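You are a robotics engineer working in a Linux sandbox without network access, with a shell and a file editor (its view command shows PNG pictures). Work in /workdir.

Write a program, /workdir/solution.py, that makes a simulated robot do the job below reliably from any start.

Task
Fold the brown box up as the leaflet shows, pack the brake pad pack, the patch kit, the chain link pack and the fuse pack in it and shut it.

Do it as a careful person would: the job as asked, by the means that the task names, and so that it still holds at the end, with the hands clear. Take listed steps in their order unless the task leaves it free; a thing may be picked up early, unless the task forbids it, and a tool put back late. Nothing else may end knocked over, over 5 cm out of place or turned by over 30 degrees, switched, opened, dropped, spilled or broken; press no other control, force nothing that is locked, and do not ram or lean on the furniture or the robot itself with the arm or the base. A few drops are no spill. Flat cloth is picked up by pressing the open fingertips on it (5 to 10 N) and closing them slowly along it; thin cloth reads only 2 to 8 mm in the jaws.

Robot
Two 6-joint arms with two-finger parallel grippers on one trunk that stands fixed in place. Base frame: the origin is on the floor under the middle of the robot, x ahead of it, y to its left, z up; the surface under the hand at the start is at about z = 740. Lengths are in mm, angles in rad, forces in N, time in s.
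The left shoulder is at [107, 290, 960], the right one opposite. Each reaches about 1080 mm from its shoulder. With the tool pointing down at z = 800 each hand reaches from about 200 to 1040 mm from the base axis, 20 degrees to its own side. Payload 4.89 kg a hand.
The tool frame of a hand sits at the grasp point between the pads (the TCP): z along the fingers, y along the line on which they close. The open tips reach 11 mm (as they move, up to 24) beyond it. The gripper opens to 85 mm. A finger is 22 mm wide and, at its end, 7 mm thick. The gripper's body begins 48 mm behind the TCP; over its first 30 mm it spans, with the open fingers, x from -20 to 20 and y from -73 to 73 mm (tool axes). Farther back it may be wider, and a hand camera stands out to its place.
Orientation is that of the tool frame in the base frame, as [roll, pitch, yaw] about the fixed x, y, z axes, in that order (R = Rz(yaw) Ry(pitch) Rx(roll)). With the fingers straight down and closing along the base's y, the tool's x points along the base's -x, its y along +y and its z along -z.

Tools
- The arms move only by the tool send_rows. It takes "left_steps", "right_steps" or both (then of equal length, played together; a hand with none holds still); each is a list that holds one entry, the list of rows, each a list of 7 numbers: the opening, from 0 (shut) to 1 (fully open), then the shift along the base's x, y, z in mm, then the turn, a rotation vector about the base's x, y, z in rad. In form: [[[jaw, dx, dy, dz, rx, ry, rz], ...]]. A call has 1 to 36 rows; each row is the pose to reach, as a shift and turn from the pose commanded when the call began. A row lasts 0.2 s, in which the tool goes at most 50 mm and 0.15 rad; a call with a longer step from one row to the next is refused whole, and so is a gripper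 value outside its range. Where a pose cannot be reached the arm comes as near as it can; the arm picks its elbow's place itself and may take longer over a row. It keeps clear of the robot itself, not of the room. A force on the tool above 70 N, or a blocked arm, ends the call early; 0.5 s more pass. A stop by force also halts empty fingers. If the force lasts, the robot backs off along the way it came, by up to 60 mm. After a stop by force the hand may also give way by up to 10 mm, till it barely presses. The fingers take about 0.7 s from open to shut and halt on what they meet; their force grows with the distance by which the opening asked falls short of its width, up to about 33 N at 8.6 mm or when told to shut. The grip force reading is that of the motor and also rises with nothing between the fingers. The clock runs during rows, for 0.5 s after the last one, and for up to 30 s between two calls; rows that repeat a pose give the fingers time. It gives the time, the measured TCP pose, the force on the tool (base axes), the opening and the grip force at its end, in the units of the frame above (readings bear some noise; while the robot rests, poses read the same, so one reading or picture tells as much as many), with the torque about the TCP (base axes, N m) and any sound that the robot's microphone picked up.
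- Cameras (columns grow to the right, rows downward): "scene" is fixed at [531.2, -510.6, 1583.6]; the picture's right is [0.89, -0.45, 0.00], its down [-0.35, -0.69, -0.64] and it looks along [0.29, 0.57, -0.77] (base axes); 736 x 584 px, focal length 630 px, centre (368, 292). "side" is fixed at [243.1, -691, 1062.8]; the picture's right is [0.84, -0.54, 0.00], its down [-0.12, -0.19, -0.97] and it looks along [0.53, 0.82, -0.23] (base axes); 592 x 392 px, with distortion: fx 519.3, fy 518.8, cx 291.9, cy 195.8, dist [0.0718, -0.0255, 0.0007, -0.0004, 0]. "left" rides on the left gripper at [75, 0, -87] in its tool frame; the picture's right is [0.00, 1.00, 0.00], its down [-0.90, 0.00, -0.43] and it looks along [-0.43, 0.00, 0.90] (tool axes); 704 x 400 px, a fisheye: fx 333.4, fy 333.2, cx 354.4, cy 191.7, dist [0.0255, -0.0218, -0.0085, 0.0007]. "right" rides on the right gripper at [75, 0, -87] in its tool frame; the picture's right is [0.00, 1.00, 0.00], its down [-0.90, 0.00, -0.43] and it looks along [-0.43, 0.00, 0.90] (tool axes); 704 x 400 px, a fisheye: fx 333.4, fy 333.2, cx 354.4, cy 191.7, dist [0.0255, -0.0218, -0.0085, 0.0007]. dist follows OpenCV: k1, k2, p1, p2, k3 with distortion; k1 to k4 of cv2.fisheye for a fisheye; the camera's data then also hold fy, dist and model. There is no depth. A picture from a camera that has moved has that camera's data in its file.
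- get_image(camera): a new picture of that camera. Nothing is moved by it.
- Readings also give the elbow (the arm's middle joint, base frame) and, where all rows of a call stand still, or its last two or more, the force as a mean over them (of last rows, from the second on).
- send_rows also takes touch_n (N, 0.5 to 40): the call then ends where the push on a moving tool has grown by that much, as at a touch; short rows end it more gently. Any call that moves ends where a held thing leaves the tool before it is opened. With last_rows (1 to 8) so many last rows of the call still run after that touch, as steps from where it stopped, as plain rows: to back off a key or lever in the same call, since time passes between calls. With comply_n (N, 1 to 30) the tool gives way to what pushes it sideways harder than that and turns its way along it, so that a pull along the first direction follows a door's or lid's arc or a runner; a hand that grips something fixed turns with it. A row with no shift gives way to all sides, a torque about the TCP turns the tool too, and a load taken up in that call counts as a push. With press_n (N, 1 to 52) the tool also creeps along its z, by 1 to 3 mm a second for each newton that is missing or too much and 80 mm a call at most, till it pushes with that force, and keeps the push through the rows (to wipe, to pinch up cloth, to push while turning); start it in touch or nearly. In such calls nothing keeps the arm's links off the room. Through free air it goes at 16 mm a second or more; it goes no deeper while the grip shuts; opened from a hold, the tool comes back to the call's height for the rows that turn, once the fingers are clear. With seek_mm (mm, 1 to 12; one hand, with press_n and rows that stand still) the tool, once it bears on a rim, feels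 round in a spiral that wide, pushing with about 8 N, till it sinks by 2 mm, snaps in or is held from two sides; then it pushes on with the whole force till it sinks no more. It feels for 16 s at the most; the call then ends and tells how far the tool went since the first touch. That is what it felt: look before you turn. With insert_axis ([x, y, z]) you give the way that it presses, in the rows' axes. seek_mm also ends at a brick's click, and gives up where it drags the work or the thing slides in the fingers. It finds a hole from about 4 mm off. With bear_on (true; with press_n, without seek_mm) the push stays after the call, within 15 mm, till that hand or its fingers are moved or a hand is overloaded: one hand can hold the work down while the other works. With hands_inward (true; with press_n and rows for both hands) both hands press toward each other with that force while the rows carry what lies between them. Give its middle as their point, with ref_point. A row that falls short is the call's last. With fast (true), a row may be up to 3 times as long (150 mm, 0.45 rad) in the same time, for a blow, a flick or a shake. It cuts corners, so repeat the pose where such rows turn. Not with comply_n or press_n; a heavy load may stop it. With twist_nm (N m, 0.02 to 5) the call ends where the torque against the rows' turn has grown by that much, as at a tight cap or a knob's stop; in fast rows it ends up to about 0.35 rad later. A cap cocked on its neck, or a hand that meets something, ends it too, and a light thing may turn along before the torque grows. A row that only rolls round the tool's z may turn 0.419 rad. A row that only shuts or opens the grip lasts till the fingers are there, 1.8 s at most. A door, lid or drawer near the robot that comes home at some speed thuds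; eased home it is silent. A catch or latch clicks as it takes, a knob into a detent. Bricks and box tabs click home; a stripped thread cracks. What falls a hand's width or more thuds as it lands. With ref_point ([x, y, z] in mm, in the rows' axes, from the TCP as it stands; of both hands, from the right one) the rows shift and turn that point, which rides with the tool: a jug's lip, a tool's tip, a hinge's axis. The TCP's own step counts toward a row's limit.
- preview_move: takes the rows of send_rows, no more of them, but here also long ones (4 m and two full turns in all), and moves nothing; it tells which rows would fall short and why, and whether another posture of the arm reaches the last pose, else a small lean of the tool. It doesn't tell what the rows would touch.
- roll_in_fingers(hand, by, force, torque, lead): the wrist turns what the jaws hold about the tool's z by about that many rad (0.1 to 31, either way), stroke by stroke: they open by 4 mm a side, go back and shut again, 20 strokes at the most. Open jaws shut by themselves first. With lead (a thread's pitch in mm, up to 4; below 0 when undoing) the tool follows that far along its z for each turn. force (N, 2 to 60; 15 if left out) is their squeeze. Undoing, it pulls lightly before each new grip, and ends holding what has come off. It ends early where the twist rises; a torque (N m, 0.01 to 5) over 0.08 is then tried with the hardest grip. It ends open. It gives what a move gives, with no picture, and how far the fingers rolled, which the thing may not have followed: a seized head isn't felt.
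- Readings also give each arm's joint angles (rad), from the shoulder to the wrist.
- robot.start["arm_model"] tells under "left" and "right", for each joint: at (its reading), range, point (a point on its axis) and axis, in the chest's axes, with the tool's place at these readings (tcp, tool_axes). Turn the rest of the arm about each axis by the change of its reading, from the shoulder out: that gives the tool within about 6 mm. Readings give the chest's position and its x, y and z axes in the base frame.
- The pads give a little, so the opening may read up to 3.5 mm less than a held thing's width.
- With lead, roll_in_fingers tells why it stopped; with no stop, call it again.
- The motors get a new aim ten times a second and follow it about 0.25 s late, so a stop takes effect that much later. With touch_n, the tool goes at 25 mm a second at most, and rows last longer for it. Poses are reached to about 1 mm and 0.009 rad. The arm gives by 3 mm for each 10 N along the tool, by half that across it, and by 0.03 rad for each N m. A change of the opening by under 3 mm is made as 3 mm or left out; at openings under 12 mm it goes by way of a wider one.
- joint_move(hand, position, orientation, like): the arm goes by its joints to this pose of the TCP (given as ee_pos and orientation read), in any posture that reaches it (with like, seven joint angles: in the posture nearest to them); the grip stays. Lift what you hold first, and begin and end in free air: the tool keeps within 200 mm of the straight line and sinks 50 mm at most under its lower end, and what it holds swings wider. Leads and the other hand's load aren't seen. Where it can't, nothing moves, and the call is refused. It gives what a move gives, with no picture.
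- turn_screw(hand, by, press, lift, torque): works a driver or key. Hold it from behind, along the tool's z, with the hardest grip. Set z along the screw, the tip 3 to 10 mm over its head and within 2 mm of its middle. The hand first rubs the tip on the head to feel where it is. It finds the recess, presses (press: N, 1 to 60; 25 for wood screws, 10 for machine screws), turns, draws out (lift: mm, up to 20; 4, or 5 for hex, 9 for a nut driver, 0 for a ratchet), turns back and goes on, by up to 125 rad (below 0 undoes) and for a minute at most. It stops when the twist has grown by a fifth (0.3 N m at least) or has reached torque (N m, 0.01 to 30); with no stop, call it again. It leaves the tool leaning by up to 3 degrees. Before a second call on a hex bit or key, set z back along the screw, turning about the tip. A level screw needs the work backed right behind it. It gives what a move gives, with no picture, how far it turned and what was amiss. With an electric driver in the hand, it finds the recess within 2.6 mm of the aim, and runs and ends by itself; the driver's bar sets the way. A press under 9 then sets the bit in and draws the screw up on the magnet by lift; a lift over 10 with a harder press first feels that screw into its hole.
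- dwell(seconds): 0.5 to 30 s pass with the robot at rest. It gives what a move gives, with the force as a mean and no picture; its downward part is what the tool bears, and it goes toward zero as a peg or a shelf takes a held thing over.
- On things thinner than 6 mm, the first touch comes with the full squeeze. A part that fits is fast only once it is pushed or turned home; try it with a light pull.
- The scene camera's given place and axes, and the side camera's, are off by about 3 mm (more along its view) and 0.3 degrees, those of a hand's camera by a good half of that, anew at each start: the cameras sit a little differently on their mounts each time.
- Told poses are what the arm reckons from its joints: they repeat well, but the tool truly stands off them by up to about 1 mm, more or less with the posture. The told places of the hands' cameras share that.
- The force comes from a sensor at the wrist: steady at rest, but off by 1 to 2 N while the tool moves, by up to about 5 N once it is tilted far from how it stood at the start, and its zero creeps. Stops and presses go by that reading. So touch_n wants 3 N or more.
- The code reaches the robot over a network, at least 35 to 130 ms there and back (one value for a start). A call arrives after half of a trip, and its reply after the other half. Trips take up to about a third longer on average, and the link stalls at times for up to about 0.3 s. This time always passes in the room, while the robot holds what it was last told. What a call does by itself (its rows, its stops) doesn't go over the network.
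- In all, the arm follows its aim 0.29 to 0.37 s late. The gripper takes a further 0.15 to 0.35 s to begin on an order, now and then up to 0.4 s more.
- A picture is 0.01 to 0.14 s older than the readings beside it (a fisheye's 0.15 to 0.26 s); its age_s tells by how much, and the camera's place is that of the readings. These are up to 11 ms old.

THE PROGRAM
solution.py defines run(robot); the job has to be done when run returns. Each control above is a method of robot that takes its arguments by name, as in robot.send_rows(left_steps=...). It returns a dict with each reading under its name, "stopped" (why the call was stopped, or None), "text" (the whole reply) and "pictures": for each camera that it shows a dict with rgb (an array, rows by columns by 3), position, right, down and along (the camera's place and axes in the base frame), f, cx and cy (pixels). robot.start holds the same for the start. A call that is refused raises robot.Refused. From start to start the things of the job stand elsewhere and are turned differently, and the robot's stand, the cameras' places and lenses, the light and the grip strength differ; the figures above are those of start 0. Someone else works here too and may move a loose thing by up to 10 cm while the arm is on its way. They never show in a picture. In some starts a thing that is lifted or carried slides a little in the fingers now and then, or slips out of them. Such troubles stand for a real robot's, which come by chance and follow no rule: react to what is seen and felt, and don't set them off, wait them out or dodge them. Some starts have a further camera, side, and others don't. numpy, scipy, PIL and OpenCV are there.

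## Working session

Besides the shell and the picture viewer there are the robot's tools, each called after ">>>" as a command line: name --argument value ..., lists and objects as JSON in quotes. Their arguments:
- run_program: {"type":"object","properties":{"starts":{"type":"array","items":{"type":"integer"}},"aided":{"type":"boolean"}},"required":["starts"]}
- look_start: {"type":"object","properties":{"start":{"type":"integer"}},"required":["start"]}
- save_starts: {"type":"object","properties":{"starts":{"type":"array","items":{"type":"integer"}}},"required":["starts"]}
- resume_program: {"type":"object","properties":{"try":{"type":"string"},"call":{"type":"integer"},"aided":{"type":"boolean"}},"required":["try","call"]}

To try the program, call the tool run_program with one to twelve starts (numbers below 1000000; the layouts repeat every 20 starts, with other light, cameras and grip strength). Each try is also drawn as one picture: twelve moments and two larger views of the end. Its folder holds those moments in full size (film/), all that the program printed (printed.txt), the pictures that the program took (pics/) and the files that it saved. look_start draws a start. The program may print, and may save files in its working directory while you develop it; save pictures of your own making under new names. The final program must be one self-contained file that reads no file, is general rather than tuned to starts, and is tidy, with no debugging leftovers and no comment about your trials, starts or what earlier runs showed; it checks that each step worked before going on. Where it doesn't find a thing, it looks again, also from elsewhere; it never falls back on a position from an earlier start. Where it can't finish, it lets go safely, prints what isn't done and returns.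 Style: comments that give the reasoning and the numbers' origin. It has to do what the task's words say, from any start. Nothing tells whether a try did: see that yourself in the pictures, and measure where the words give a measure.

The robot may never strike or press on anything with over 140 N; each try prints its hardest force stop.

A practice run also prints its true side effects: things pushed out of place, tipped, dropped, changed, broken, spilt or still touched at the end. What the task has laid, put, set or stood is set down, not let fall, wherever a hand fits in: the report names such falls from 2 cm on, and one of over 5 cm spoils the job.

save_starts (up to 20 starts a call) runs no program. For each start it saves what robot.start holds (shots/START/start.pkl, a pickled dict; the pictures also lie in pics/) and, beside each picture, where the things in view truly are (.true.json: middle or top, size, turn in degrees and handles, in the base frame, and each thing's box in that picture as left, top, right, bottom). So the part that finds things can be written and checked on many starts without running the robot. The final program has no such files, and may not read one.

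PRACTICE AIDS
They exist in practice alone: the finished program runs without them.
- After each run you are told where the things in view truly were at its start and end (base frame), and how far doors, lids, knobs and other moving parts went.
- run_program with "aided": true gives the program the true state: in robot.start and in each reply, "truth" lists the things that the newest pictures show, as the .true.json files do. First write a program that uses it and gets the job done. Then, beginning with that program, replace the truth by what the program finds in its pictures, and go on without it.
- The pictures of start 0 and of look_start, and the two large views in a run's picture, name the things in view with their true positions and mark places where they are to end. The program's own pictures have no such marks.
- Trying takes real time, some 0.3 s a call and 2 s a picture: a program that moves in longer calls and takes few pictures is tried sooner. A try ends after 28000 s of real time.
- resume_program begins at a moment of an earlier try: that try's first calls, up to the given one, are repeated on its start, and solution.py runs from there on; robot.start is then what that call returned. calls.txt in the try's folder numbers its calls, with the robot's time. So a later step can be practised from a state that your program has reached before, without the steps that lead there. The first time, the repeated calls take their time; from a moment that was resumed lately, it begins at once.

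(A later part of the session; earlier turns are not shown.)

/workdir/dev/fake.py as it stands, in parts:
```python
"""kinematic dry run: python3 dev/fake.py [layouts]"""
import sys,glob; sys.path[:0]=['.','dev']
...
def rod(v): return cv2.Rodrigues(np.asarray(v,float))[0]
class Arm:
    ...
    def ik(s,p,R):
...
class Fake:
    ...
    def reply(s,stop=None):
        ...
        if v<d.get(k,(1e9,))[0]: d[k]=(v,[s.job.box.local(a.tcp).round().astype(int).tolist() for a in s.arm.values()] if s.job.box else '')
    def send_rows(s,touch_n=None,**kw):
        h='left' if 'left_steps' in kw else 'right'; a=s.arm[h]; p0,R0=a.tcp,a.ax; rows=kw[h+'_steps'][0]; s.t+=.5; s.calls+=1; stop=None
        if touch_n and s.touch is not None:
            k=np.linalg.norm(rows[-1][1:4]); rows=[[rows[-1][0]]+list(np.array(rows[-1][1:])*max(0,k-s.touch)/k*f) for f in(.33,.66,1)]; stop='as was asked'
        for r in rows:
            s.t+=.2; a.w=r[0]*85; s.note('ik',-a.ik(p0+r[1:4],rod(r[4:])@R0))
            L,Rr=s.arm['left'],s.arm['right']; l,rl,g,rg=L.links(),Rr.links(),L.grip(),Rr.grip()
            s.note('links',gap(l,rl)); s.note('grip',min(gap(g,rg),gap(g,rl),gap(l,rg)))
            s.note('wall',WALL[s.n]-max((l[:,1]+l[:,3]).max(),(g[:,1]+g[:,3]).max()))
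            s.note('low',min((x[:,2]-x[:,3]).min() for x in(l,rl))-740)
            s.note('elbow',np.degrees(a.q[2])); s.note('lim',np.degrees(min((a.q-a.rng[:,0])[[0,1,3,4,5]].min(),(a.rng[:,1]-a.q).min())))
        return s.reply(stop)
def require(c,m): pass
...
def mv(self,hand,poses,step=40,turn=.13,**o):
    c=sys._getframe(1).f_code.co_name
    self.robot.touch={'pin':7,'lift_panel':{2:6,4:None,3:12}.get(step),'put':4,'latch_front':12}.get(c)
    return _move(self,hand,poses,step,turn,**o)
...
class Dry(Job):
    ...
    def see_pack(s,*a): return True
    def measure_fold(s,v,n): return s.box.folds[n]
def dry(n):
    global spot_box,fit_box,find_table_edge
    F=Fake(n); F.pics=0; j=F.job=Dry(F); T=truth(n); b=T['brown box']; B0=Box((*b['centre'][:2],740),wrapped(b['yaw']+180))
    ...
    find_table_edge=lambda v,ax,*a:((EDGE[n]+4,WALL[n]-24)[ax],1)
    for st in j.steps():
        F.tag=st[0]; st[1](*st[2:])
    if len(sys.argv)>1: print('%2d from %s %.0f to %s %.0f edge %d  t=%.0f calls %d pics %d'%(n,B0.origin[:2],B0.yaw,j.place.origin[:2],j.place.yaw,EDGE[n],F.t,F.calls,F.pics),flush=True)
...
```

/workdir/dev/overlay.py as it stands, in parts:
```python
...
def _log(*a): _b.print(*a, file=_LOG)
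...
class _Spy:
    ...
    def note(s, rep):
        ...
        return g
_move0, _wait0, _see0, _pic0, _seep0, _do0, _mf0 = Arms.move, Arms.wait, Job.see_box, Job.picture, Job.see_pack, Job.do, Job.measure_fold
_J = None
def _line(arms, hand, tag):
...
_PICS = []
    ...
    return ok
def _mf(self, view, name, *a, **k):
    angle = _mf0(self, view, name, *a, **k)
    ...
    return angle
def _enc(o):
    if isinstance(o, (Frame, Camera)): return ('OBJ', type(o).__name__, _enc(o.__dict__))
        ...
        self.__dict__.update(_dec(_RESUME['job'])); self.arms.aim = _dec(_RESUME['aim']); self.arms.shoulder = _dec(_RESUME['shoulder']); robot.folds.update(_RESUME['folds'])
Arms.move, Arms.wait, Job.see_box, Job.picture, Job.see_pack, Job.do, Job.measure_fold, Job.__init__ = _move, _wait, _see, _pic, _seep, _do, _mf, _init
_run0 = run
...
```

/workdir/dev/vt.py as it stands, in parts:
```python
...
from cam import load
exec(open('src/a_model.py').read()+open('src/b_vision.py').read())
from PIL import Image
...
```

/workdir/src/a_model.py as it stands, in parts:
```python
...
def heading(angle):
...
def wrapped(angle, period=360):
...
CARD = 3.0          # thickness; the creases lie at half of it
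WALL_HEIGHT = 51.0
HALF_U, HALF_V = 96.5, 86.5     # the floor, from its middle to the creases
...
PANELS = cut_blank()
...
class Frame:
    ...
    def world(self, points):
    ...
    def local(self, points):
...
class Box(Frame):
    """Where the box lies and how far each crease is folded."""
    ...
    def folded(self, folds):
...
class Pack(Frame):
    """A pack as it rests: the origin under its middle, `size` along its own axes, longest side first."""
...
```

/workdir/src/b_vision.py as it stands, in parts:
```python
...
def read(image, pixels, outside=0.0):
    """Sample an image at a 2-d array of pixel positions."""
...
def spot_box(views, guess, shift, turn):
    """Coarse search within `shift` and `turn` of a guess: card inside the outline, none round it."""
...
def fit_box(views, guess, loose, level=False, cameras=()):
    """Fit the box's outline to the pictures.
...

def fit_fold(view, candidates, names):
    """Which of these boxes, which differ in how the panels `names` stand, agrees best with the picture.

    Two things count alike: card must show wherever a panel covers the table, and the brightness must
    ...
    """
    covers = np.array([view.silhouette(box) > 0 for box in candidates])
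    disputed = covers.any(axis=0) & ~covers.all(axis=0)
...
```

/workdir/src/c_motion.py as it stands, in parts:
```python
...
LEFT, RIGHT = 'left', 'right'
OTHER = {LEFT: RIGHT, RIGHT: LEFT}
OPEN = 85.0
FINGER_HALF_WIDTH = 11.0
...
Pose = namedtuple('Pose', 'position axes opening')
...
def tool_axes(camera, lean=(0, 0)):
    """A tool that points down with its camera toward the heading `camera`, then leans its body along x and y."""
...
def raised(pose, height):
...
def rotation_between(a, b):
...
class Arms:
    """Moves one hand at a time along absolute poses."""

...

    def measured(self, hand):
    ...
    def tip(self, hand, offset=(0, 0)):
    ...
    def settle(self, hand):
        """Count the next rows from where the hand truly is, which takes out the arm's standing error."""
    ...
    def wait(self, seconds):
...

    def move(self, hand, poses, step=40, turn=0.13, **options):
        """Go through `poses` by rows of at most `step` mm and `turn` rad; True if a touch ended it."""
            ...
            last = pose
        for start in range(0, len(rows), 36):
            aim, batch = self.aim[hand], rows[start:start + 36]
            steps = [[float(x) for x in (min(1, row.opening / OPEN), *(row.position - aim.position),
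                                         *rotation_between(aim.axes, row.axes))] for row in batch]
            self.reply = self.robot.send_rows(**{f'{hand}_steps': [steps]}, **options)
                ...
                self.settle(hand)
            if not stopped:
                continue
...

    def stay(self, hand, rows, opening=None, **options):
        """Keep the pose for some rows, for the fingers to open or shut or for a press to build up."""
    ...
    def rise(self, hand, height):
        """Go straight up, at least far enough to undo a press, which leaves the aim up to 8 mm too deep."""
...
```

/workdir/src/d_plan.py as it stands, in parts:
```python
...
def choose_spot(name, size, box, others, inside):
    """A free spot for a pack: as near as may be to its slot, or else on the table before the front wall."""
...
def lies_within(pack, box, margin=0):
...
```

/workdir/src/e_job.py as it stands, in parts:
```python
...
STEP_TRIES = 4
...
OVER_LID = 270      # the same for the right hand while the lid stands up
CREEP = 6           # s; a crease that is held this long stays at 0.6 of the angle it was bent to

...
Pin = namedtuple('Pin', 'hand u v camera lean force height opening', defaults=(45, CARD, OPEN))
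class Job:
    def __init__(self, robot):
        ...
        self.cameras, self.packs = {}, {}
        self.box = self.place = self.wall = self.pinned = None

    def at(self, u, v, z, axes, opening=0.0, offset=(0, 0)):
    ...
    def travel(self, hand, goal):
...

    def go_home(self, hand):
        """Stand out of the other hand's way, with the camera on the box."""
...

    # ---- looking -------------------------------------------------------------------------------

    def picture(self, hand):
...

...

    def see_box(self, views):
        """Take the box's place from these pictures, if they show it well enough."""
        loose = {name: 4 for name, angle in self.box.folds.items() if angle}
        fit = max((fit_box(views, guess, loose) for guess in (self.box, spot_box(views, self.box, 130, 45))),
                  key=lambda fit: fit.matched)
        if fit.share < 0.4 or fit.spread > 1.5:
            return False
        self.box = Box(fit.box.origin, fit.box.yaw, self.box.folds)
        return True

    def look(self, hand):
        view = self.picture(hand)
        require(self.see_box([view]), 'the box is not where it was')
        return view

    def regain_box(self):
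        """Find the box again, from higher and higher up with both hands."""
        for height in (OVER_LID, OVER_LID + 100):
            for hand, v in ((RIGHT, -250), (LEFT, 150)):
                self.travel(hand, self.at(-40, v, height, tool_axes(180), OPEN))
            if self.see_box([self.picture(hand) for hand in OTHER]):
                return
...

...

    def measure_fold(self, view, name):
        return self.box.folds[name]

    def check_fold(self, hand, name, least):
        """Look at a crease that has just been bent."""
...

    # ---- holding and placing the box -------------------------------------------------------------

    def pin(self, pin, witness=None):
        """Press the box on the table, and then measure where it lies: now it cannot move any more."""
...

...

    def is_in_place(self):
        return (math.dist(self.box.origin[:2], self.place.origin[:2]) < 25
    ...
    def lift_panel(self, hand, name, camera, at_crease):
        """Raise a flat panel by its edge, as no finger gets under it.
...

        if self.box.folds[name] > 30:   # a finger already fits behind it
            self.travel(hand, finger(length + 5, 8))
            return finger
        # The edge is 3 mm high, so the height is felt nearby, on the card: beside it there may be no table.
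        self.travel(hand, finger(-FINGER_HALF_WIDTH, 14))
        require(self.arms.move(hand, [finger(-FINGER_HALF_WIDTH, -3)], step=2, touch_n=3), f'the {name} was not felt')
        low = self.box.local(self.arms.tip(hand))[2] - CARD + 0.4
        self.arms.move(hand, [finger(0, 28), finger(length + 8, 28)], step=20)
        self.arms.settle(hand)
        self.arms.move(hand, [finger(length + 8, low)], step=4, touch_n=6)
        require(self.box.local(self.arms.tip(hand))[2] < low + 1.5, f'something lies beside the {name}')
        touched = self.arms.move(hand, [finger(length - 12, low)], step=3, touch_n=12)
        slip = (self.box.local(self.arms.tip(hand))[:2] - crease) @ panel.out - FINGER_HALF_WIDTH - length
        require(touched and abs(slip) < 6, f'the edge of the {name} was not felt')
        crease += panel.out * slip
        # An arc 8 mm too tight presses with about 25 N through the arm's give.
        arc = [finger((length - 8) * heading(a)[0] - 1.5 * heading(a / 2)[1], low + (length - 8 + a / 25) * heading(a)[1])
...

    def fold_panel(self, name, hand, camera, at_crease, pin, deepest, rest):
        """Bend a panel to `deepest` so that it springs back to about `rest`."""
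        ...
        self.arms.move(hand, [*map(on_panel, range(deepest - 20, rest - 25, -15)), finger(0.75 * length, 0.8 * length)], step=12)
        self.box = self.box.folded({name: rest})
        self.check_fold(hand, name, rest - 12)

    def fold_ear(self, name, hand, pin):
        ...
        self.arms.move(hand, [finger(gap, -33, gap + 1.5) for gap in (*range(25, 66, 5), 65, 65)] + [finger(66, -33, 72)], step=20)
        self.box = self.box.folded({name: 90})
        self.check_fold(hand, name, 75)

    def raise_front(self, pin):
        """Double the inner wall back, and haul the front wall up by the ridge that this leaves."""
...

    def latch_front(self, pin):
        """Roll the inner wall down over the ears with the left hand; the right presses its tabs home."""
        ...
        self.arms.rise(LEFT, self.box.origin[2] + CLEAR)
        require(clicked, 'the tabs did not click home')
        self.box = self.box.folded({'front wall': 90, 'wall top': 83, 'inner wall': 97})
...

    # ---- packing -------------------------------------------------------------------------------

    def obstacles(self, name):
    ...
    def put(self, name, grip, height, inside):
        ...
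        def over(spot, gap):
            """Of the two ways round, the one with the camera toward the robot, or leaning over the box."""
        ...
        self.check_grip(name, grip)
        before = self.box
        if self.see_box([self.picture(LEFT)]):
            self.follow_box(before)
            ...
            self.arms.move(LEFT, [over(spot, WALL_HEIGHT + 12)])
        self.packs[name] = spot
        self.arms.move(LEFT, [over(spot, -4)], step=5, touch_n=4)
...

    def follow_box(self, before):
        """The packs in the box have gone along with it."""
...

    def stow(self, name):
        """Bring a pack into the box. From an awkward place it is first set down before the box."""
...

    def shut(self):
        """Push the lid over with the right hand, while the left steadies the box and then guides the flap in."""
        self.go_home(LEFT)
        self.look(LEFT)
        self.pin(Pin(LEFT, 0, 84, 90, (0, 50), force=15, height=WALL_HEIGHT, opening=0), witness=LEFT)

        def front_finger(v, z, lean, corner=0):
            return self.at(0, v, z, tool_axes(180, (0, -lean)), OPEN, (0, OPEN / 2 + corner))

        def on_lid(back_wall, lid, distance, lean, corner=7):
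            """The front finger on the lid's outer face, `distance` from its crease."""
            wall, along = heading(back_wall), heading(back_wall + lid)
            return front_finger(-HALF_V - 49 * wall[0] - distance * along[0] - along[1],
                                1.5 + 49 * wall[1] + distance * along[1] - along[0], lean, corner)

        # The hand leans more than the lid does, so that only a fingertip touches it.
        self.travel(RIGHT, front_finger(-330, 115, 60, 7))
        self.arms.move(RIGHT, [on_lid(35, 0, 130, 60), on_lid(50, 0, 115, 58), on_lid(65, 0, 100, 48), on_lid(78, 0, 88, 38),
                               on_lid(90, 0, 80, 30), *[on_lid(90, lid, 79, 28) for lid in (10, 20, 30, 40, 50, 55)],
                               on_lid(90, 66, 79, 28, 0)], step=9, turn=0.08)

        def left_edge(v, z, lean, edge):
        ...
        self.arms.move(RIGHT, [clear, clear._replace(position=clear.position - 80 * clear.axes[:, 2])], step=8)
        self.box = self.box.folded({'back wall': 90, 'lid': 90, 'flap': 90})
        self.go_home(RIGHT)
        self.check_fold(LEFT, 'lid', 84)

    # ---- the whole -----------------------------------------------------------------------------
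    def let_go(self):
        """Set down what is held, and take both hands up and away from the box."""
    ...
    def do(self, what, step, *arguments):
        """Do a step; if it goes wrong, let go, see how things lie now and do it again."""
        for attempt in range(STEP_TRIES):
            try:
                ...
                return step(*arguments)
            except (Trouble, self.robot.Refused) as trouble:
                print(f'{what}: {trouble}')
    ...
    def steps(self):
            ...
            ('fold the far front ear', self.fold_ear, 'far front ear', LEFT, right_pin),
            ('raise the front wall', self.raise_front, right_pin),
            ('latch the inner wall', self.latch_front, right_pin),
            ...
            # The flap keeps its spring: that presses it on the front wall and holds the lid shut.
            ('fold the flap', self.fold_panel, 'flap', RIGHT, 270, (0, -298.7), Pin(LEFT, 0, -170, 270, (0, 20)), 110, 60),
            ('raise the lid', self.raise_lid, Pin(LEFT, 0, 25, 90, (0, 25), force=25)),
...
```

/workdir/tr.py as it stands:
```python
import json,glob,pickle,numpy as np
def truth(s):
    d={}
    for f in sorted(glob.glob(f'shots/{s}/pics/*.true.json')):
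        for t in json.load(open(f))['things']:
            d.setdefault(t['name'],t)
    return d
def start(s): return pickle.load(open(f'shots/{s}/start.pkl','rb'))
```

View /workdir/v/b.png

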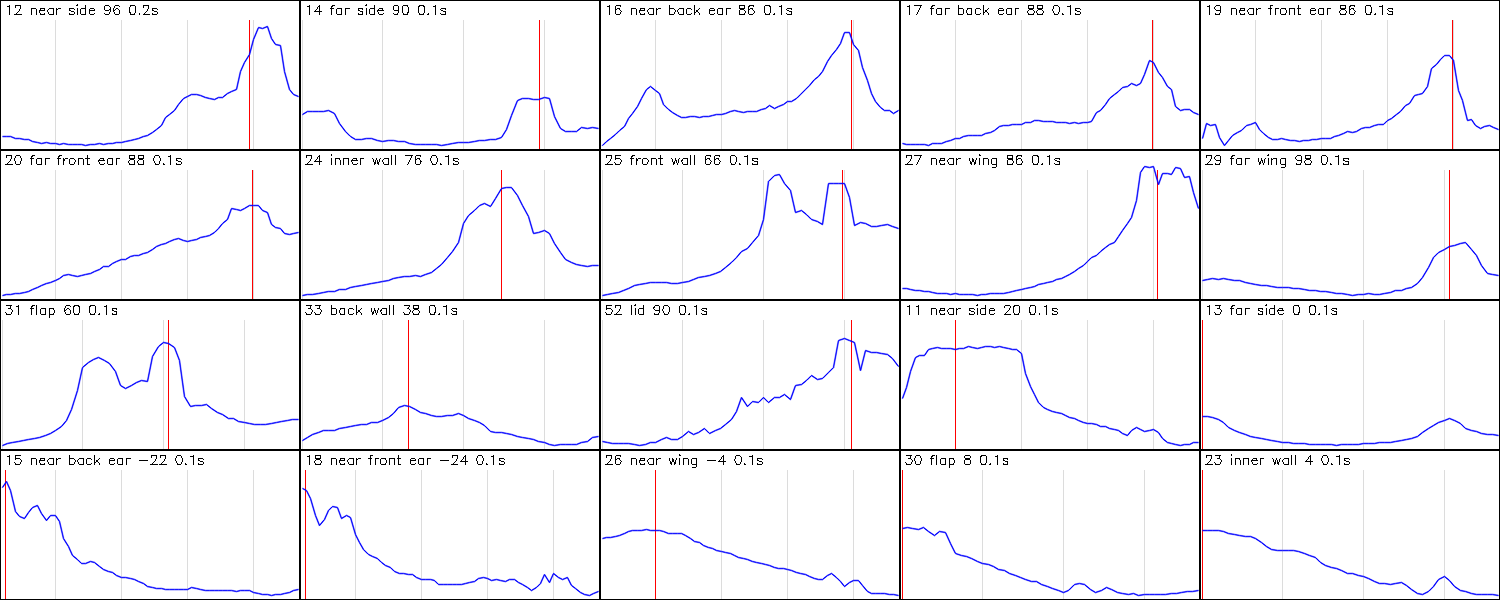

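```bash
cd /workdir && python3 - <<'EOF'
import re
def sub(path, old, new, count=1):
    s=open(path).read()
    assert old in s, old[:60]
    open(path,'w').write(s.replace(old,new,count))
def between(path, start, end, new):
    s=open(path).read()
    a=s.index(start); b=s.index(end,a)
    open(path,'w').write(s[:a]+new+s[b:])
M='src/c_motion.py'; J='src/e_job.py'; V='src/b_vision.py'
between(M,'        for start in range(0, len(rows), 36):','            if not stopped:','''        for start in range(0, len(rows), 36):
            batch = rows[start:start + 36]
            stopped = self.send({hand: batch}, **options)
''')
sub(M,'''    def move(self, hand, poses''','''    def send(self, rows, **options):
        """One call with a list of poses for each hand that moves; returns why it was stopped, if it was."""
        self.reply = self.robot.send_rows(**options, **{f'{hand}_steps': [[
            [float(x) for x in (min(1, pose.opening / OPEN), *(pose.position - self.aim[hand].position),
                                *rotation_between(self.aim[hand].axes, pose.axes))]
            for pose in poses]] for hand, poses in rows.items()})
        for hand, poses in rows.items():
            self.aim[hand] = poses[-1]
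            if self.reply['stopped'] or 'press_n' in options:
                self.settle(hand)
        return self.reply['stopped']

    def move(self, hand, poses''')
sub(M,'"""Moves one hand at a time along absolute poses."""','"""Moves the hands along absolute poses."""')

between(J,'    def go_home(self, hand):','    # ---- looking','''    def go_home(self, hand, u=-40, out=0):
        """Stand out of the other hand's way, with the camera on the box."""
        if hand == LEFT:
            v, z = 190 + out, 170
        elif self.box.folds['back wall'] > 5:
            v, z = -290 - out, OVER_LID
        else:
            v, z = (-400 if self.pinned and self.pinned.v < -HALF_V else -230) - out, 170
        self.travel(hand, self.at(u, v, z, tool_axes(180), OPEN))

''')
between(J,'    def see_box(self, views):','    def regain_box','''    def see_box(self, views):
        """Take the box's place from these pictures, if they show it."""
        last = self.box
        loose = {name: 4 for name, angle in last.folds.items() if angle}
        fit = max((fit_box(views, guess, loose) for guess in (last, spot_box(views, last, 130, 45))),
                  key=lambda fit: fit.matched)
        if fit.share < 0.4 or fit.spread > 5:
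            return False
        # A view of only a part of the outline is less exact than what is known, unless the box has moved.
        if fit.spread < 1.3 or math.dist(fit.box.origin, last.origin) > 3 * fit.spread + 2:
            self.box = Box(fit.box.origin, fit.box.yaw, last.folds)
            for name, pack in self.packs.items():
                if lies_within(pack, last, -10):    # it has gone along with the box
                    self.packs[name] = Pack(self.box.world(last.local(pack.origin)),
                                            pack.yaw + self.box.yaw - last.yaw, pack.size)
        return True

    def look(self, hand):
        require(self.see_box([self.picture(hand)]), 'the box is not where it was')

''')
between(J,'    def measure_fold(self','    # ---- holding','''    def is_folded(self, hand, folds, least):
        """Look how far the creases have come since the step began; the first must have reached `least`.

        folds: the angles at which the step leaves them when it goes well.
        """
        name, before = next(iter(folds)), self.folds_before
        shares = np.linspace(0, 1.15, 47)
        states = [{crease: before[crease] + share * (angle - before[crease]) for crease, angle in folds.items()}
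                  for share in shares]
        self.box = self.box.folded(folds)
        # Shadows and other edges can pass for the panel's in one view, but not in two, and the
        # expected angle gets the benefit of the doubt. The first view keeps the fingers off the panel.
        scores, u = 0.1 * (np.abs(shares - 1) < 0.06), 0.4 * PANELS[name].hinge[0] - 20
        for stand in ((u, 0), (u + 50, 50)):
            self.go_home(hand, *stand)
            view = self.picture(hand)
            self.see_box([view])
            scores = scores + score_folds(view, [self.box.folded(state) for state in states], name)
            if states[scores.argmax()][name] >= least:
                return True
        self.box = self.box.folded(states[scores.argmax()])
        return False

    def check_folds(self, hand, folds, least):
        name = next(iter(folds))
        require(self.is_folded(hand, folds, least), f'the {name} stands at {self.box.folds[name]:.0f} degrees')

''')
between(J,'    def pin(self, pin','    def is_in_place','''    def land(self, pin):
        """Bring the fingertips down on the card; returns the height at which they met it."""
        axes = tool_axes(pin.camera, pin.lean)
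        low_edge = (-FINGER_HALF_WIDTH * np.sign(round(axes[2, 0], 3)), 0)
        self.travel(pin.hand, self.at(pin.u, pin.v, WALL_HEIGHT + 14, axes, pin.opening, low_edge))
        touched = self.arms.move(pin.hand, [self.at(pin.u, pin.v, pin.height - 9, axes, pin.opening, low_edge)],
                                 step=5, touch_n=4)
        height = self.box.local(self.arms.tip(pin.hand, low_edge))[2]
        require(touched and abs(height - pin.height) < 9, f'the {pin.hand} hand did not land on the box')
        return height

    def pin(self, pin, measure=True):
        """Press the box on the table, and then measure where it lies: now it cannot move any more."""
        if self.pinned == pin:
            return
        self.unpin()
        self.pinned = pin
        self.go_home(OTHER[pin.hand])
        self.land(pin)
        self.arms.stay(pin.hand, 4, press_n=pin.force, bear_on=True, insert_axis=[0, 0, -1])
        if measure:
            expected = self.box
            self.look(OTHER[pin.hand])
            require(math.dist(self.box.local(expected.world((pin.u, pin.v, 0)))[:2], (pin.u, pin.v)) < 9
                    and abs(wrapped(self.box.yaw - expected.yaw)) < 5, 'the box has been moved')

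    def unpin(self):
        if self.pinned:
            hand, self.pinned = self.pinned.hand, None
            self.arms.rise(hand, self.box.origin[2] + WALL_HEIGHT + 14)
            self.go_home(hand)

    def slide_to_place(self):
        """Draw the box over the table under the fingertips, which grip card better than the table does.

        It takes both hands, as the two fingertips of one are too close together to turn it.
        """
        self.pin(Pin(LEFT, 0, 0, 180, (0, 0), force=SLIDE_FORCE))
        # The fingertips' height tells the table's better than the pictures do.
        start = Box((*self.box.origin[:2], self.arms.tip(LEFT)[2] - CARD + 0.3), self.box.yaw, self.box.folds)
        self.box = start
        self.land(Pin(RIGHT, 0, -235, 180, (0, 0)))
        shift, turn = (self.place.origin - start.origin) * (1, 1, 0), self.place.yaw - start.yaw
        # The first rows stand still for the press to build up.
        way = [Box(start.origin + shift * share, start.yaw + turn * share, start.folds)
               for share in np.clip(np.linspace(-0.13, 1.03, 36), 0, 1)]
        stopped = self.arms.send({hand: [Pose(box.world(start.local(aim.position)), box.axes @ start.axes.T @ aim.axes, OPEN)
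                                         for box in way] for hand, aim in self.arms.aim.items()}, press_n=SLIDE_FORCE)
        require(not stopped, f'the hands were stopped: {stopped}')
        self.box = way[-1]
        self.arms.rise(RIGHT, self.box.origin[2] + WALL_HEIGHT + 14)
        self.unpin()
        self.go_home(RIGHT)
        self.look(LEFT)
        require(self.is_in_place(), 'the box did not follow')

''')
sub(J,"CREEP = 6 ","SLIDE_FORCE = 12    # of each hand; the table's friction is 0.4 of that\nCREEP = 6 ")
between(J,"        if self.box.folds[name] > 30:","        # An arc 8 mm","""        # The edge is 3 mm high, so the height is felt nearby, on the card: beside it there may be no table.
        self.travel(hand, finger(-32, 14))
        require(self.arms.move(hand, [finger(-32, -3)], step=2, touch_n=3), f'the card at the {name} was not felt')
        low = self.box.local(self.arms.tip(hand))[2] - CARD + 0.4
        self.arms.move(hand, [finger(-32, length + 10), finger(length + 8, length + 10), finger(length + 8, 28)], step=20)
        self.arms.settle(hand)
        self.arms.move(hand, [finger(length + 8, low)], step=4, touch_n=6)
        require(self.box.local(self.arms.tip(hand))[2] < low + 1.5, f'something lies beside the {name}')
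        if not self.arms.move(hand, [finger(length - 12, low)], step=3, touch_n=12):
            return finger   # it stands up already
        crease += panel.out * ((self.box.local(self.arms.tip(hand))[:2] - crease) @ panel.out - FINGER_HALF_WIDTH - length)
""")
sub(J,"def fold_panel(self, name, hand, camera, at_crease, pin, deepest, rest):","def fold_panel(self, name, hand, camera, at_crease, pin, deepest, rest):")
sub(J,"""        self.box = self.box.folded({name: rest})
        self.check_fold(hand, name, rest - 12)
""","""        # A side wall's ears come down on the neighbouring panels and are bent outward by that.
        ears = {ear: -22 for ear, panel in PANELS.items() if panel.parent == name}
        self.check_folds(hand, {name: rest, **ears}, rest - 14)
""")
sub(J,"""        self.box = self.box.folded({name: 90})
        self.check_fold(hand, name, 75)
""","""        self.check_folds(hand, {name: 90}, 75)
""")
between(J,"    def raise_front(self","    def latch_front",'''    def fold_inner_wall(self, pin):
        """Double the inner wall back. That leaves a ridge by which the front wall can be hauled up."""
        self.pin(pin)
        finger = self.lift_panel(LEFT, 'inner wall', 90, (0, 142))
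        self.arms.move(LEFT, [finger(40, 8), finger(32, 15), finger(20, 24), finger(0, 26), finger(-26, 26)], step=6)
        self.arms.wait(4)
        self.arms.move(LEFT, [finger(10, 26)], step=12)
        self.check_folds(LEFT, {'inner wall': 78}, 55)

    def haul(self, hand, holding, folds, least, deepest, release):
        """Pinch an upright panel and swing it along; `holding` gives the hand's pose by the first crease's angle."""
        name = next(iter(folds))
        if self.retrying and self.is_folded(hand, folds, least):
            return
        start = self.box.folds[name]
        # The pinched panel leans away from the box, so the open fingers come down a little farther out.
        wide = holding(start)._replace(opening=55)
        wide = wide._replace(position=wide.position + self.box.axes[:, 1] * 5 * PANELS[name].out[1])
        self.travel(hand, raised(wide, 40))
        require(not self.arms.move(hand, [wide], step=5, touch_n=6), 'a finger landed on the card')
        self.arms.move(hand, [holding(start)] * 6)
        require(self.arms.measured(hand).opening > 0.8, 'the fingers missed the card')
        self.box = self.box.folded(folds)
        self.arms.move(hand, [*map(holding, np.arange(start + 4, deepest, 4)), holding(deepest)], step=15)
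        self.arms.wait(CREEP)
        # It is eased back before it is let go, so that it does not snap back and shift the box.
        last = holding(release)._replace(opening=60)
        self.arms.move(hand, [*map(holding, np.arange(deepest - 4, release, -4)), *[last] * 4,
                              last._replace(position=last.position - 70 * last.axes[:, 2])], step=15)
        self.check_folds(hand, folds, least)

    def raise_front(self, pin):
        def holding(angle):
            """The fingers on the inner wall, 23.5 mm over its crease, which swings 55.6 mm from the floor's."""
            lean = angle / 9
            return self.at(0, HALF_V + 55.6 * heading(angle)[0] - 23.5 * heading(lean)[1], 25 + 55.6 * heading(angle)[1],
                           tool_axes(180, (0, -lean)))

        self.pin(pin)
        self.haul(LEFT, holding, {'front wall': 51, 'inner wall': 36}, least=38, deepest=94, release=65)

''')
between(J,"        require(clicked, 'the tabs","    # ---- packing",'''        # Unlatched, the wall springs back to under 60 degrees.
        folds = {'front wall': 90, 'wall top': 80, 'inner wall': 100}
        require(self.is_folded(LEFT, folds, 84) or clicked, 'the tabs did not click home')
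        self.box = self.box.folded(folds)

    def raise_lid(self, pin):
        """Haul the lid up by its flap, which creases the back wall."""
        def holding(angle):
            """The fingers on the flap, 15.5 mm from its crease, which swings 212.7 mm from the floor's."""
            lean = 0.4 * angle
            return self.at(-45, -HALF_V - 212.7 * heading(angle)[0] + 15.5 * heading(lean)[1],
                           1.5 + 212.7 * heading(angle)[1] + 15.5 * heading(lean)[0], tool_axes(180, (0, lean)))

        self.pin(pin)
        # The hand that shuts the lid needs 34 degrees to get under it.
        self.haul(RIGHT, holding, {'back wall': 40, 'flap': 52}, least=34, deepest=96, release=60)
        self.unpin()

''')
between(J,"        before = self.box\n        if self.see_box","        self.packs[name] = spot","""        if not self.see_box([self.picture(LEFT)]):
            self.travel(LEFT, raised(self.arms.aim[LEFT], 150))
            self.look(LEFT)
        spot = choose_spot(name, size, self.box, self.obstacles(name), inside)
        self.arms.travel(LEFT, over(spot, WALL_HEIGHT + 12), self.box.origin[2] + WALL_HEIGHT + 22)
""")
between(J,"    def follow_box","    def stow","")
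between(J,"    def shut(self):","        def front_finger",'''    def shut(self):
        folds = {'lid': 92, 'back wall': 88, 'flap': 88}
        if self.retrying and self.is_folded(LEFT, folds, 86):
            return
        if self.box.folds['lid'] < 75:
            self.swing_lid_over()
        else:   # the flap is in, but not all the way
            self.travel(RIGHT, self.at(0, 30, 100, tool_axes(270)))
            self.arms.move(RIGHT, [self.at(0, 30, WALL_HEIGHT, tool_axes(270))], step=3, touch_n=15)
            self.arms.wait(CREEP)
        self.go_home(RIGHT)
        self.check_folds(LEFT, folds, 86)

    def swing_lid_over(self):
        """Push the lid over with the right hand, while the left steadies the box and then guides the flap in."""
        self.go_home(LEFT)
        self.look(LEFT)
        # The lid hides the box from the right camera. Meeting the wall's narrow top shows that it is still there.
        self.pin(Pin(LEFT, 0, 84, 90, (0, 50), force=15, height=WALL_HEIGHT, opening=0), measure=False)

''')
sub(J,"""        self.box = self.box.folded({'back wall': 90, 'lid': 90, 'flap': 90})
        self.go_home(RIGHT)
        self.check_fold(LEFT, 'lid', 84)
""","")
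between(J,"        for attempt in range(STEP_TRIES):","            except (Trouble","""        self.folds_before = self.box and self.box.folds
        for attempt in range(STEP_TRIES):
            self.retrying = attempt > 0
            try:
                if self.retrying:
                    self.let_go()
                if self.retrying and self.place:
                    self.regain_box()
                # Once the lid is up, the work is in reach anywhere and there is no lid to press on.
                if self.place and step != self.slide_to_place and not (self.is_in_place() or self.box.folds['back wall']):
                    self.slide_to_place()
                return step(*arguments)
""")
sub(J,"self.box = self.place = self.wall = self.pinned = None","self.box = self.place = self.wall = self.pinned = self.folds_before = None\n        self.retrying = False")
sub(J,"            ('raise the front wall'","            ('fold the inner wall', self.fold_inner_wall, right_pin),\n            ('raise the front wall'")
sub(V,'''def fit_fold(view, candidates, names):
    """Which of these boxes, which differ in how the panels `names` stand, agrees best with the picture.
''','''def score_folds(view, candidates, crease):
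    """How well each of these boxes, which differ in the angle of one panel's crease, agrees with the picture.
''')
sub(V,"    covers = np.array(","    names = ['lid', 'flap'] if crease == 'back wall' else [crease]   # the back wall hides under the lid\n    covers = np.array(")

F='dev/fake.py'
between(F,"    def send_rows","            L,Rr=","""    def send_rows(s,touch_n=None,**kw):
        H={h:(s.arm[h].tcp,s.arm[h].ax,kw[h+'_steps'][0]) for h in OTHER if h+'_steps' in kw}; s.t+=.5; s.calls+=1; stop=None
        if touch_n and s.touch is not None:
            (h,(p0,R0,rows)),=H.items()
            k=np.linalg.norm(rows[-1][1:4]); rows=[[rows[-1][0]]+list(np.array(rows[-1][1:])*max(0,k-s.touch)/k*f) for f in(.33,.66,1)]; stop='as was asked'; H={h:(p0,R0,rows)}
        for i in range(len(next(iter(H.values()))[2])):
            s.t+=.2
            for h,(p0,R0,rows) in H.items():
                a=s.arm[h]; r=rows[i]; a.w=r[0]*85; s.note('ik',-a.ik(p0+r[1:4],rod(r[4:])@R0))
""")
sub(F,"{'pin':7,","{'land':9,")
sub(F,"    def measure_fold(s,v,n): return s.box.folds[n]\n","score_folds=lambda *a:0\n")
sub(F,"F.tag=st[0]; st[1](*st[2:])","F.tag=st[0]; j.folds_before=j.box and j.box.folds; st[1](*st[2:])")
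O='dev/overlay.py'
sub(O,"Job.do, Job.measure_fold\n","Job.do, Job.is_folded\n")
sub(O,"Job.measure_fold, Job.__init__","Job.is_folded, Job.__init__")
between(O,"def _mf(self","def _enc","""_SC = []
_sf0 = score_folds
def score_folds(view, cands, name):
    sc = _sf0(view, cands, name); _SC.append('pic%d %.0f m%.2f' % (view.number, cands[sc.argmax()].folds[name], sc[38:43].max() - np.delete(sc, range(35, 47)).max()))
    _PICS[-1]['cands'] = (name, [(c.origin, c.yaw, c.folds) for c in cands]); _pk.dump(_PICS, open('picinfo.pkl', 'wb'))
    return sc
def _mf(self, hand, folds, least):
    _SC.clear(); ok = _mf0(self, hand, folds, least); name = next(iter(folds))
    _log('  %3d FOLD %s %s %s true %s' % (self.robot.n, name, ok, _SC, self.robot.folds.get(name)))
    return ok
""")
EOF
OMP_NUM_THREADS=1 python3 dev/fake.py; ./mk --tries 2
```

```text
find the blank               wall  16:11 15:14 
fold the near wing           lim   19:5 [[40, -225, 18], [-152, -230, 25]]
fold the far wing            links 17:6 19:6 13:6 18:8 14:11 15:11 [[-48, -200, 17], [71, -240, 27]]
fold the far wing            grip  19:5 9:5 2:5 12:5 1:5 6:5 [[-47, -200, 17], [71, -240, 27]]
fold the flap                grip  18:-15 2:-15 8:-15 3:-15 12:-15 6:-15 [[0, -177, 17], [0, -278, 43]]
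shut the lid                 wall  3:14 [[0, 141, 88], [0, -57, 73]]
```

```bash
cd /workdir && sed -i 's/finger(-32/finger(-28/g; s/Pin(LEFT, 0, -170, 270, (0, 20))/Pin(LEFT, 0, -162, 270, (0, 28))/' src/e_job.py && OMP_NUM_THREADS=1 python3 dev/fake.py; ./mk --tries 2
```

```text
find the blank               wall  16:11 15:14 
fold the near wing           lim   19:5 [[40, -225, 18], [-152, -230, 25]]
fold the far wing            links 17:9 19:9 13:9 18:12 14:14 15:15 [[-48, -200, 17], [75, -240, 27]]
fold the far wing            grip  19:8 9:8 2:8 1:8 12:8 5:8 [[-47, -200, 17], [75, -240, 27]]
shut the lid                 wall  3:14 [[0, 141, 88], [0, -57, 73]]
```

>>> run_program --starts '[9,13]' --aided true

```text
start 9: the program ran to its end; ended at 389 s after 145 calls; force stops 0; side effects: none; picture: runs/026_start9/film.png
truly, at the start (base frame, mm): brown box middle [571.0, 4.0, 741.0], turned 151.0 degrees; brake pad pack middle [590.0, 470.0, 750.0], turned -106.0 degrees; brown box inside top [571.0, 3.0, 743.0], turned 151.0 degrees; patch kit middle [624.0, 299.0, 750.0], turned 78.0 degrees; chain link pack middle [522.0, 309.0, 749.0], turned 179.0 degrees; fuse pack middle [726.0, 228.0, 749.0], turned -175.0 degrees; brown box back wall middle [518.0, -94.0, 741.0], turned to -0.0 degrees (shut 90.0, open 0.0); brown box left side middle [678.0, -54.0, 741.0], turned to 0.0 degrees (shut 90.0, open 0.0); brown box right side middle [465.0, 62.0, 741.0], turned to 0.0 degrees (shut 90.0, open 0.0); brown box left back ear middle [625.0, -151.0, 741.0], turned to 0.0 degrees (shut 90.0, open 0.0); brown box front wall middle [625.0, 102.0, 741.0], turned to -0.0 degrees (shut 90.0, open 0.0); brown box right back ear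 middle [412.0, -35.0, 741.0], turned to 0.0 degrees (shut 90.0, open 0.0); brown box wall top middle [638.0, 126.0, 741.0], turned to -0.0 degrees (shut 90.0, open 0.0); brown box left front ear middle [731.0, 45.0, 741.0], turned to -0.0 degrees (shut 90.0, open 0.0); brown box lid middle [468.0, -187.0, 741.0], turned to 0.0 degrees (shut 90.0, open 0.0); brown box right front ear middle [519.0, 161.0, 741.0], turned to -0.0 degrees (shut 90.0, open 0.0)
truly, at the end (base frame, mm): brown box middle [511.0, 80.0, 741.0], turned 176.0 degrees; brake pad pack middle [590.0, 470.0, 750.0], turned -106.0 degrees; brown box inside top [511.0, 78.0, 743.0], turned 176.0 degrees; patch kit middle [624.0, 299.0, 750.0], turned 78.0 degrees; chain link pack middle [521.0, 309.0, 749.0], turned 179.0 degrees; fuse pack middle [726.0, 228.0, 749.0], turned -175.0 degrees; brown box right back ear middle [435.0, 2.0, 767.0], turned to 89.6 degrees (shut 90.0, open 0.0); brown box left back ear middle [575.0, -9.0, 767.0], turned to 89.2 degrees (shut 90.0, open 0.0); brown box back wall middle [503.0, -31.0, 742.0], turned to 0.1 degrees (shut 90.0, open 0.0); brown box right side middle [414.0, 87.0, 766.0], turned to 87.7 degrees (shut 90.0, open 0.0); brown box left side middle [608.0, 73.0, 766.0], turned to 88.5 degrees (shut 90.0, open 0.0); brown box inner wall middle [524.0, 246.0, 742.0], turned to -0.0 degrees (shut 90.0, open 0.0); brown box wall top middle [522.0, 219.0, 742.0], turned to 0.1 degrees (shut 90.0, open 0.0); brown box right front ear middle [450.0, 168.0, 767.0], turned to 90.1 degrees (shut 90.0, open 0.0); brown box left front ear middle [585.0, 158.0, 767.0], turned to 89.8 degrees (shut 90.0, open 0.0); brown box front wall middle [520.0, 191.0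, 742.0], turned to 0.0 degrees (shut 90.0, open 0.0)
truly, parts that move: brown box back wall turns from 90 (shut) to 0 (open) degrees: -0 at the start, -0 to 0.4 on the way, 0.1 at the end; brown box left side turns from 90 (shut) to 0 (open) degrees: 0 at the start, 0 to 151.9 on the way, 88.5 at the end; brown box right side turns from 90 (shut) to 0 (open) degrees: 0 at the start, 0 to 149.4 on the way, 87.7 at the end; brown box left back ear turns from 90 (shut) to 0 (open) degrees: 0 at the start, -48.5 to 151.4 on the way, 89.2 at the end; brown box front wall turns from 90 (shut) to 0 (open) degrees: -0 at the start, -0 to 0.1 on the way, 0 at the end; brown box right back ear turns from 90 (shut) to 0 (open) degrees: 0 at the start, -39 to 151.9 on the way, 89.6 at the end; brown box wall top turns from 90 (shut) to 0 (open) degrees: -0 at the start, -0 to 0.1 on the way, 0.1 at the end; brown box left front ear turns from 90 (shut) to 0 (open) degrees: -0 at the start, -48.6 to 152.1 on the way, 89.8 at the end
slide the blank into reach: the box did not follow
fold the inner wall: something lies beside the inner wall
fold the inner wall: something lies beside the inner wall
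Not done: fold the inner wall, raise the front wall, latch the inner wall, fold the near wing, fold the far wing, fold the flap, raise the lid, pack the brake pad pack, pack the patch kit, pack the chain link pack, pack the fuse pack, shut the lid

start 13: the program ran to its end; ended at 511 s after 194 calls; force stops 1, the hardest at 70 N; side effects: none; picture: runs/026_start13/film.png
truly, at the start (base frame, mm): brown box middle [708.0, 9.0, 741.0], turned -167.0 degrees; brake pad pack middle [882.0, 452.0, 750.0], turned -125.0 degrees; brown box inside top [709.0, 7.0, 743.0], turned -167.0 degrees; patch kit middle [644.0, 388.0, 750.0], turned 120.0 degrees; chain link pack middle [832.0, 255.0, 749.0], turned 155.0 degrees; fuse pack middle [872.0, 352.0, 749.0], turned 10.0 degrees; brown box right side middle [591.0, -19.0, 741.0], turned to 0.0 degrees (shut 90.0, open 0.0); brown box right front ear middle [565.0, 90.0, 741.0], turned to -0.0 degrees (shut 90.0, open 0.0); brown box right back ear middle [616.0, -127.0, 741.0], turned to 0.0 degrees (shut 90.0, open 0.0); brown box front wall middle [683.0, 117.0, 741.0], turned to -0.0 degrees (shut 90.0, open 0.0); brown box back wall middle [734.0, -100.0, 741.0], turned to -0.0 degrees (shut 90.0, open 0.0); brown box wall top middle [676.0, 144.0, 741.0], turned to -0.0 degrees (shut 90.0, open 0.0); brown box inner wall middle [670.0, 171.0, 741.0], turned to -0.0 degrees (shut 90.0, open 0.0); brown box right lid wing middle [651.0, -232.0, 741.0], turned to 0.0 degrees (shut 90.0, open 0.0); brown box lid middle [759.0, -203.0, 741.0], turned to 0.0 degrees (shut 90.0, open 0.0); brown box left side middle [826.0, 37.0, 741.0], turned to 0.0 degrees (shut 90.0, open 0.0)
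truly, at the end (base frame, mm): brown box middle [686.0, 0.0, 742.0], turned -172.0 degrees; brake pad pack middle [882.0, 452.0, 750.0], turned -125.0 degrees; brown box inside top [686.0, -2.0, 743.0], turned -172.0 degrees; patch kit middle [644.0, 388.0, 750.0], turned 120.0 degrees; chain link pack middle [832.0, 255.0, 749.0], turned 155.0 degrees; fuse pack middle [872.0, 352.0, 749.0], turned 10.0 degrees; brown box right lid wing middle [626.0, -231.0, 761.0], turned to 90.8 degrees (shut 90.0, open 0.0); brown box lid middle [717.0, -215.0, 741.0], turned to 0.0 degrees (shut 90.0, open 0.0); brown box back wall middle [702.0, -110.0, 742.0], turned to -0.0 degrees (shut 90.0, open 0.0); brown box right back ear middle [629.0, -93.0, 766.0], turned to 88.9 degrees (shut 90.0, open 0.0); brown box lid flap middle [731.0, -315.0, 742.0], turned to 0.3 degrees (shut 90.0, open 0.0); brown box left back ear middle [766.0, -73.0, 766.0], turned to 89.2 degrees (shut 90.0, open 0.0); brown box left lid wing middle [827.0, -202.0, 742.0], turned to 0.4 degrees (shut 90.0, open 0.0); brown box right side middle [590.0, -14.0, 766.0], turned to 88.9 degrees (shut 90.0, open 0.0); brown box left side middle [782.0, 14.0, 766.0], turned to 88.9 degrees (shut 90.0, open 0.0); brown box inner wall middle [674.0, 79.0, 768.0], turned to 99.8 degrees (shut 90.0, open 0.0)
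truly, parts that move: brown box right side turns from 90 (shut) to 0 (open) degrees: 0 at the start, 0 to 149.7 on the way, 88.9 at the end; brown box right front ear turns from 90 (shut) to 0 (open) degrees: -0 at the start, -40.3 to 152.6 on the way, 89.6 at the end; brown box right back ear turns from 90 (shut) to 0 (open) degrees: 0 at the start, -40.2 to 151.3 on the way, 88.9 at the end; brown box front wall turns from 90 (shut) to 0 (open) degrees: -0 at the start, -0.2 to 90.6 on the way, 89.5 at the end; brown box back wall turns from 90 (shut) to 0 (open) degrees: -0 at the start, -0.9 to 0.4 on the way, -0 at the end; brown box wall top turns from 90 (shut) to 0 (open) degrees: -0 at the start, -1.5 to 81 on the way, 79.3 at the end; brown box inner wall turns from 90 (shut) to 0 (open) degrees: -0 at the start, -0 to 134.3 on the way, 99.8 at the end; brown box right lid wing turns from 90 (shut) to 0 (open) degrees: 0 at the start, 0 to 154.4 on the way, 90.8 at the end
fold the near side: the right hand was stopped: stopped in row 3 (left hand): the force on the tool passed its limit at 70 N (the readings are from after the stop); the commanded pose is now the measured one
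fold the far wing: the right hand was stopped: stopped in row 11 (left hand): the arm was blocked (hand on something outside); the commanded pose is now the measured one
fold the far wing: the left hand fell short
Not done: fold the far wing, fold the flap, raise the lid, pack the brake pad pack, pack the patch kit, pack the chain link pack, pack the fuse pack, shut the lid
```

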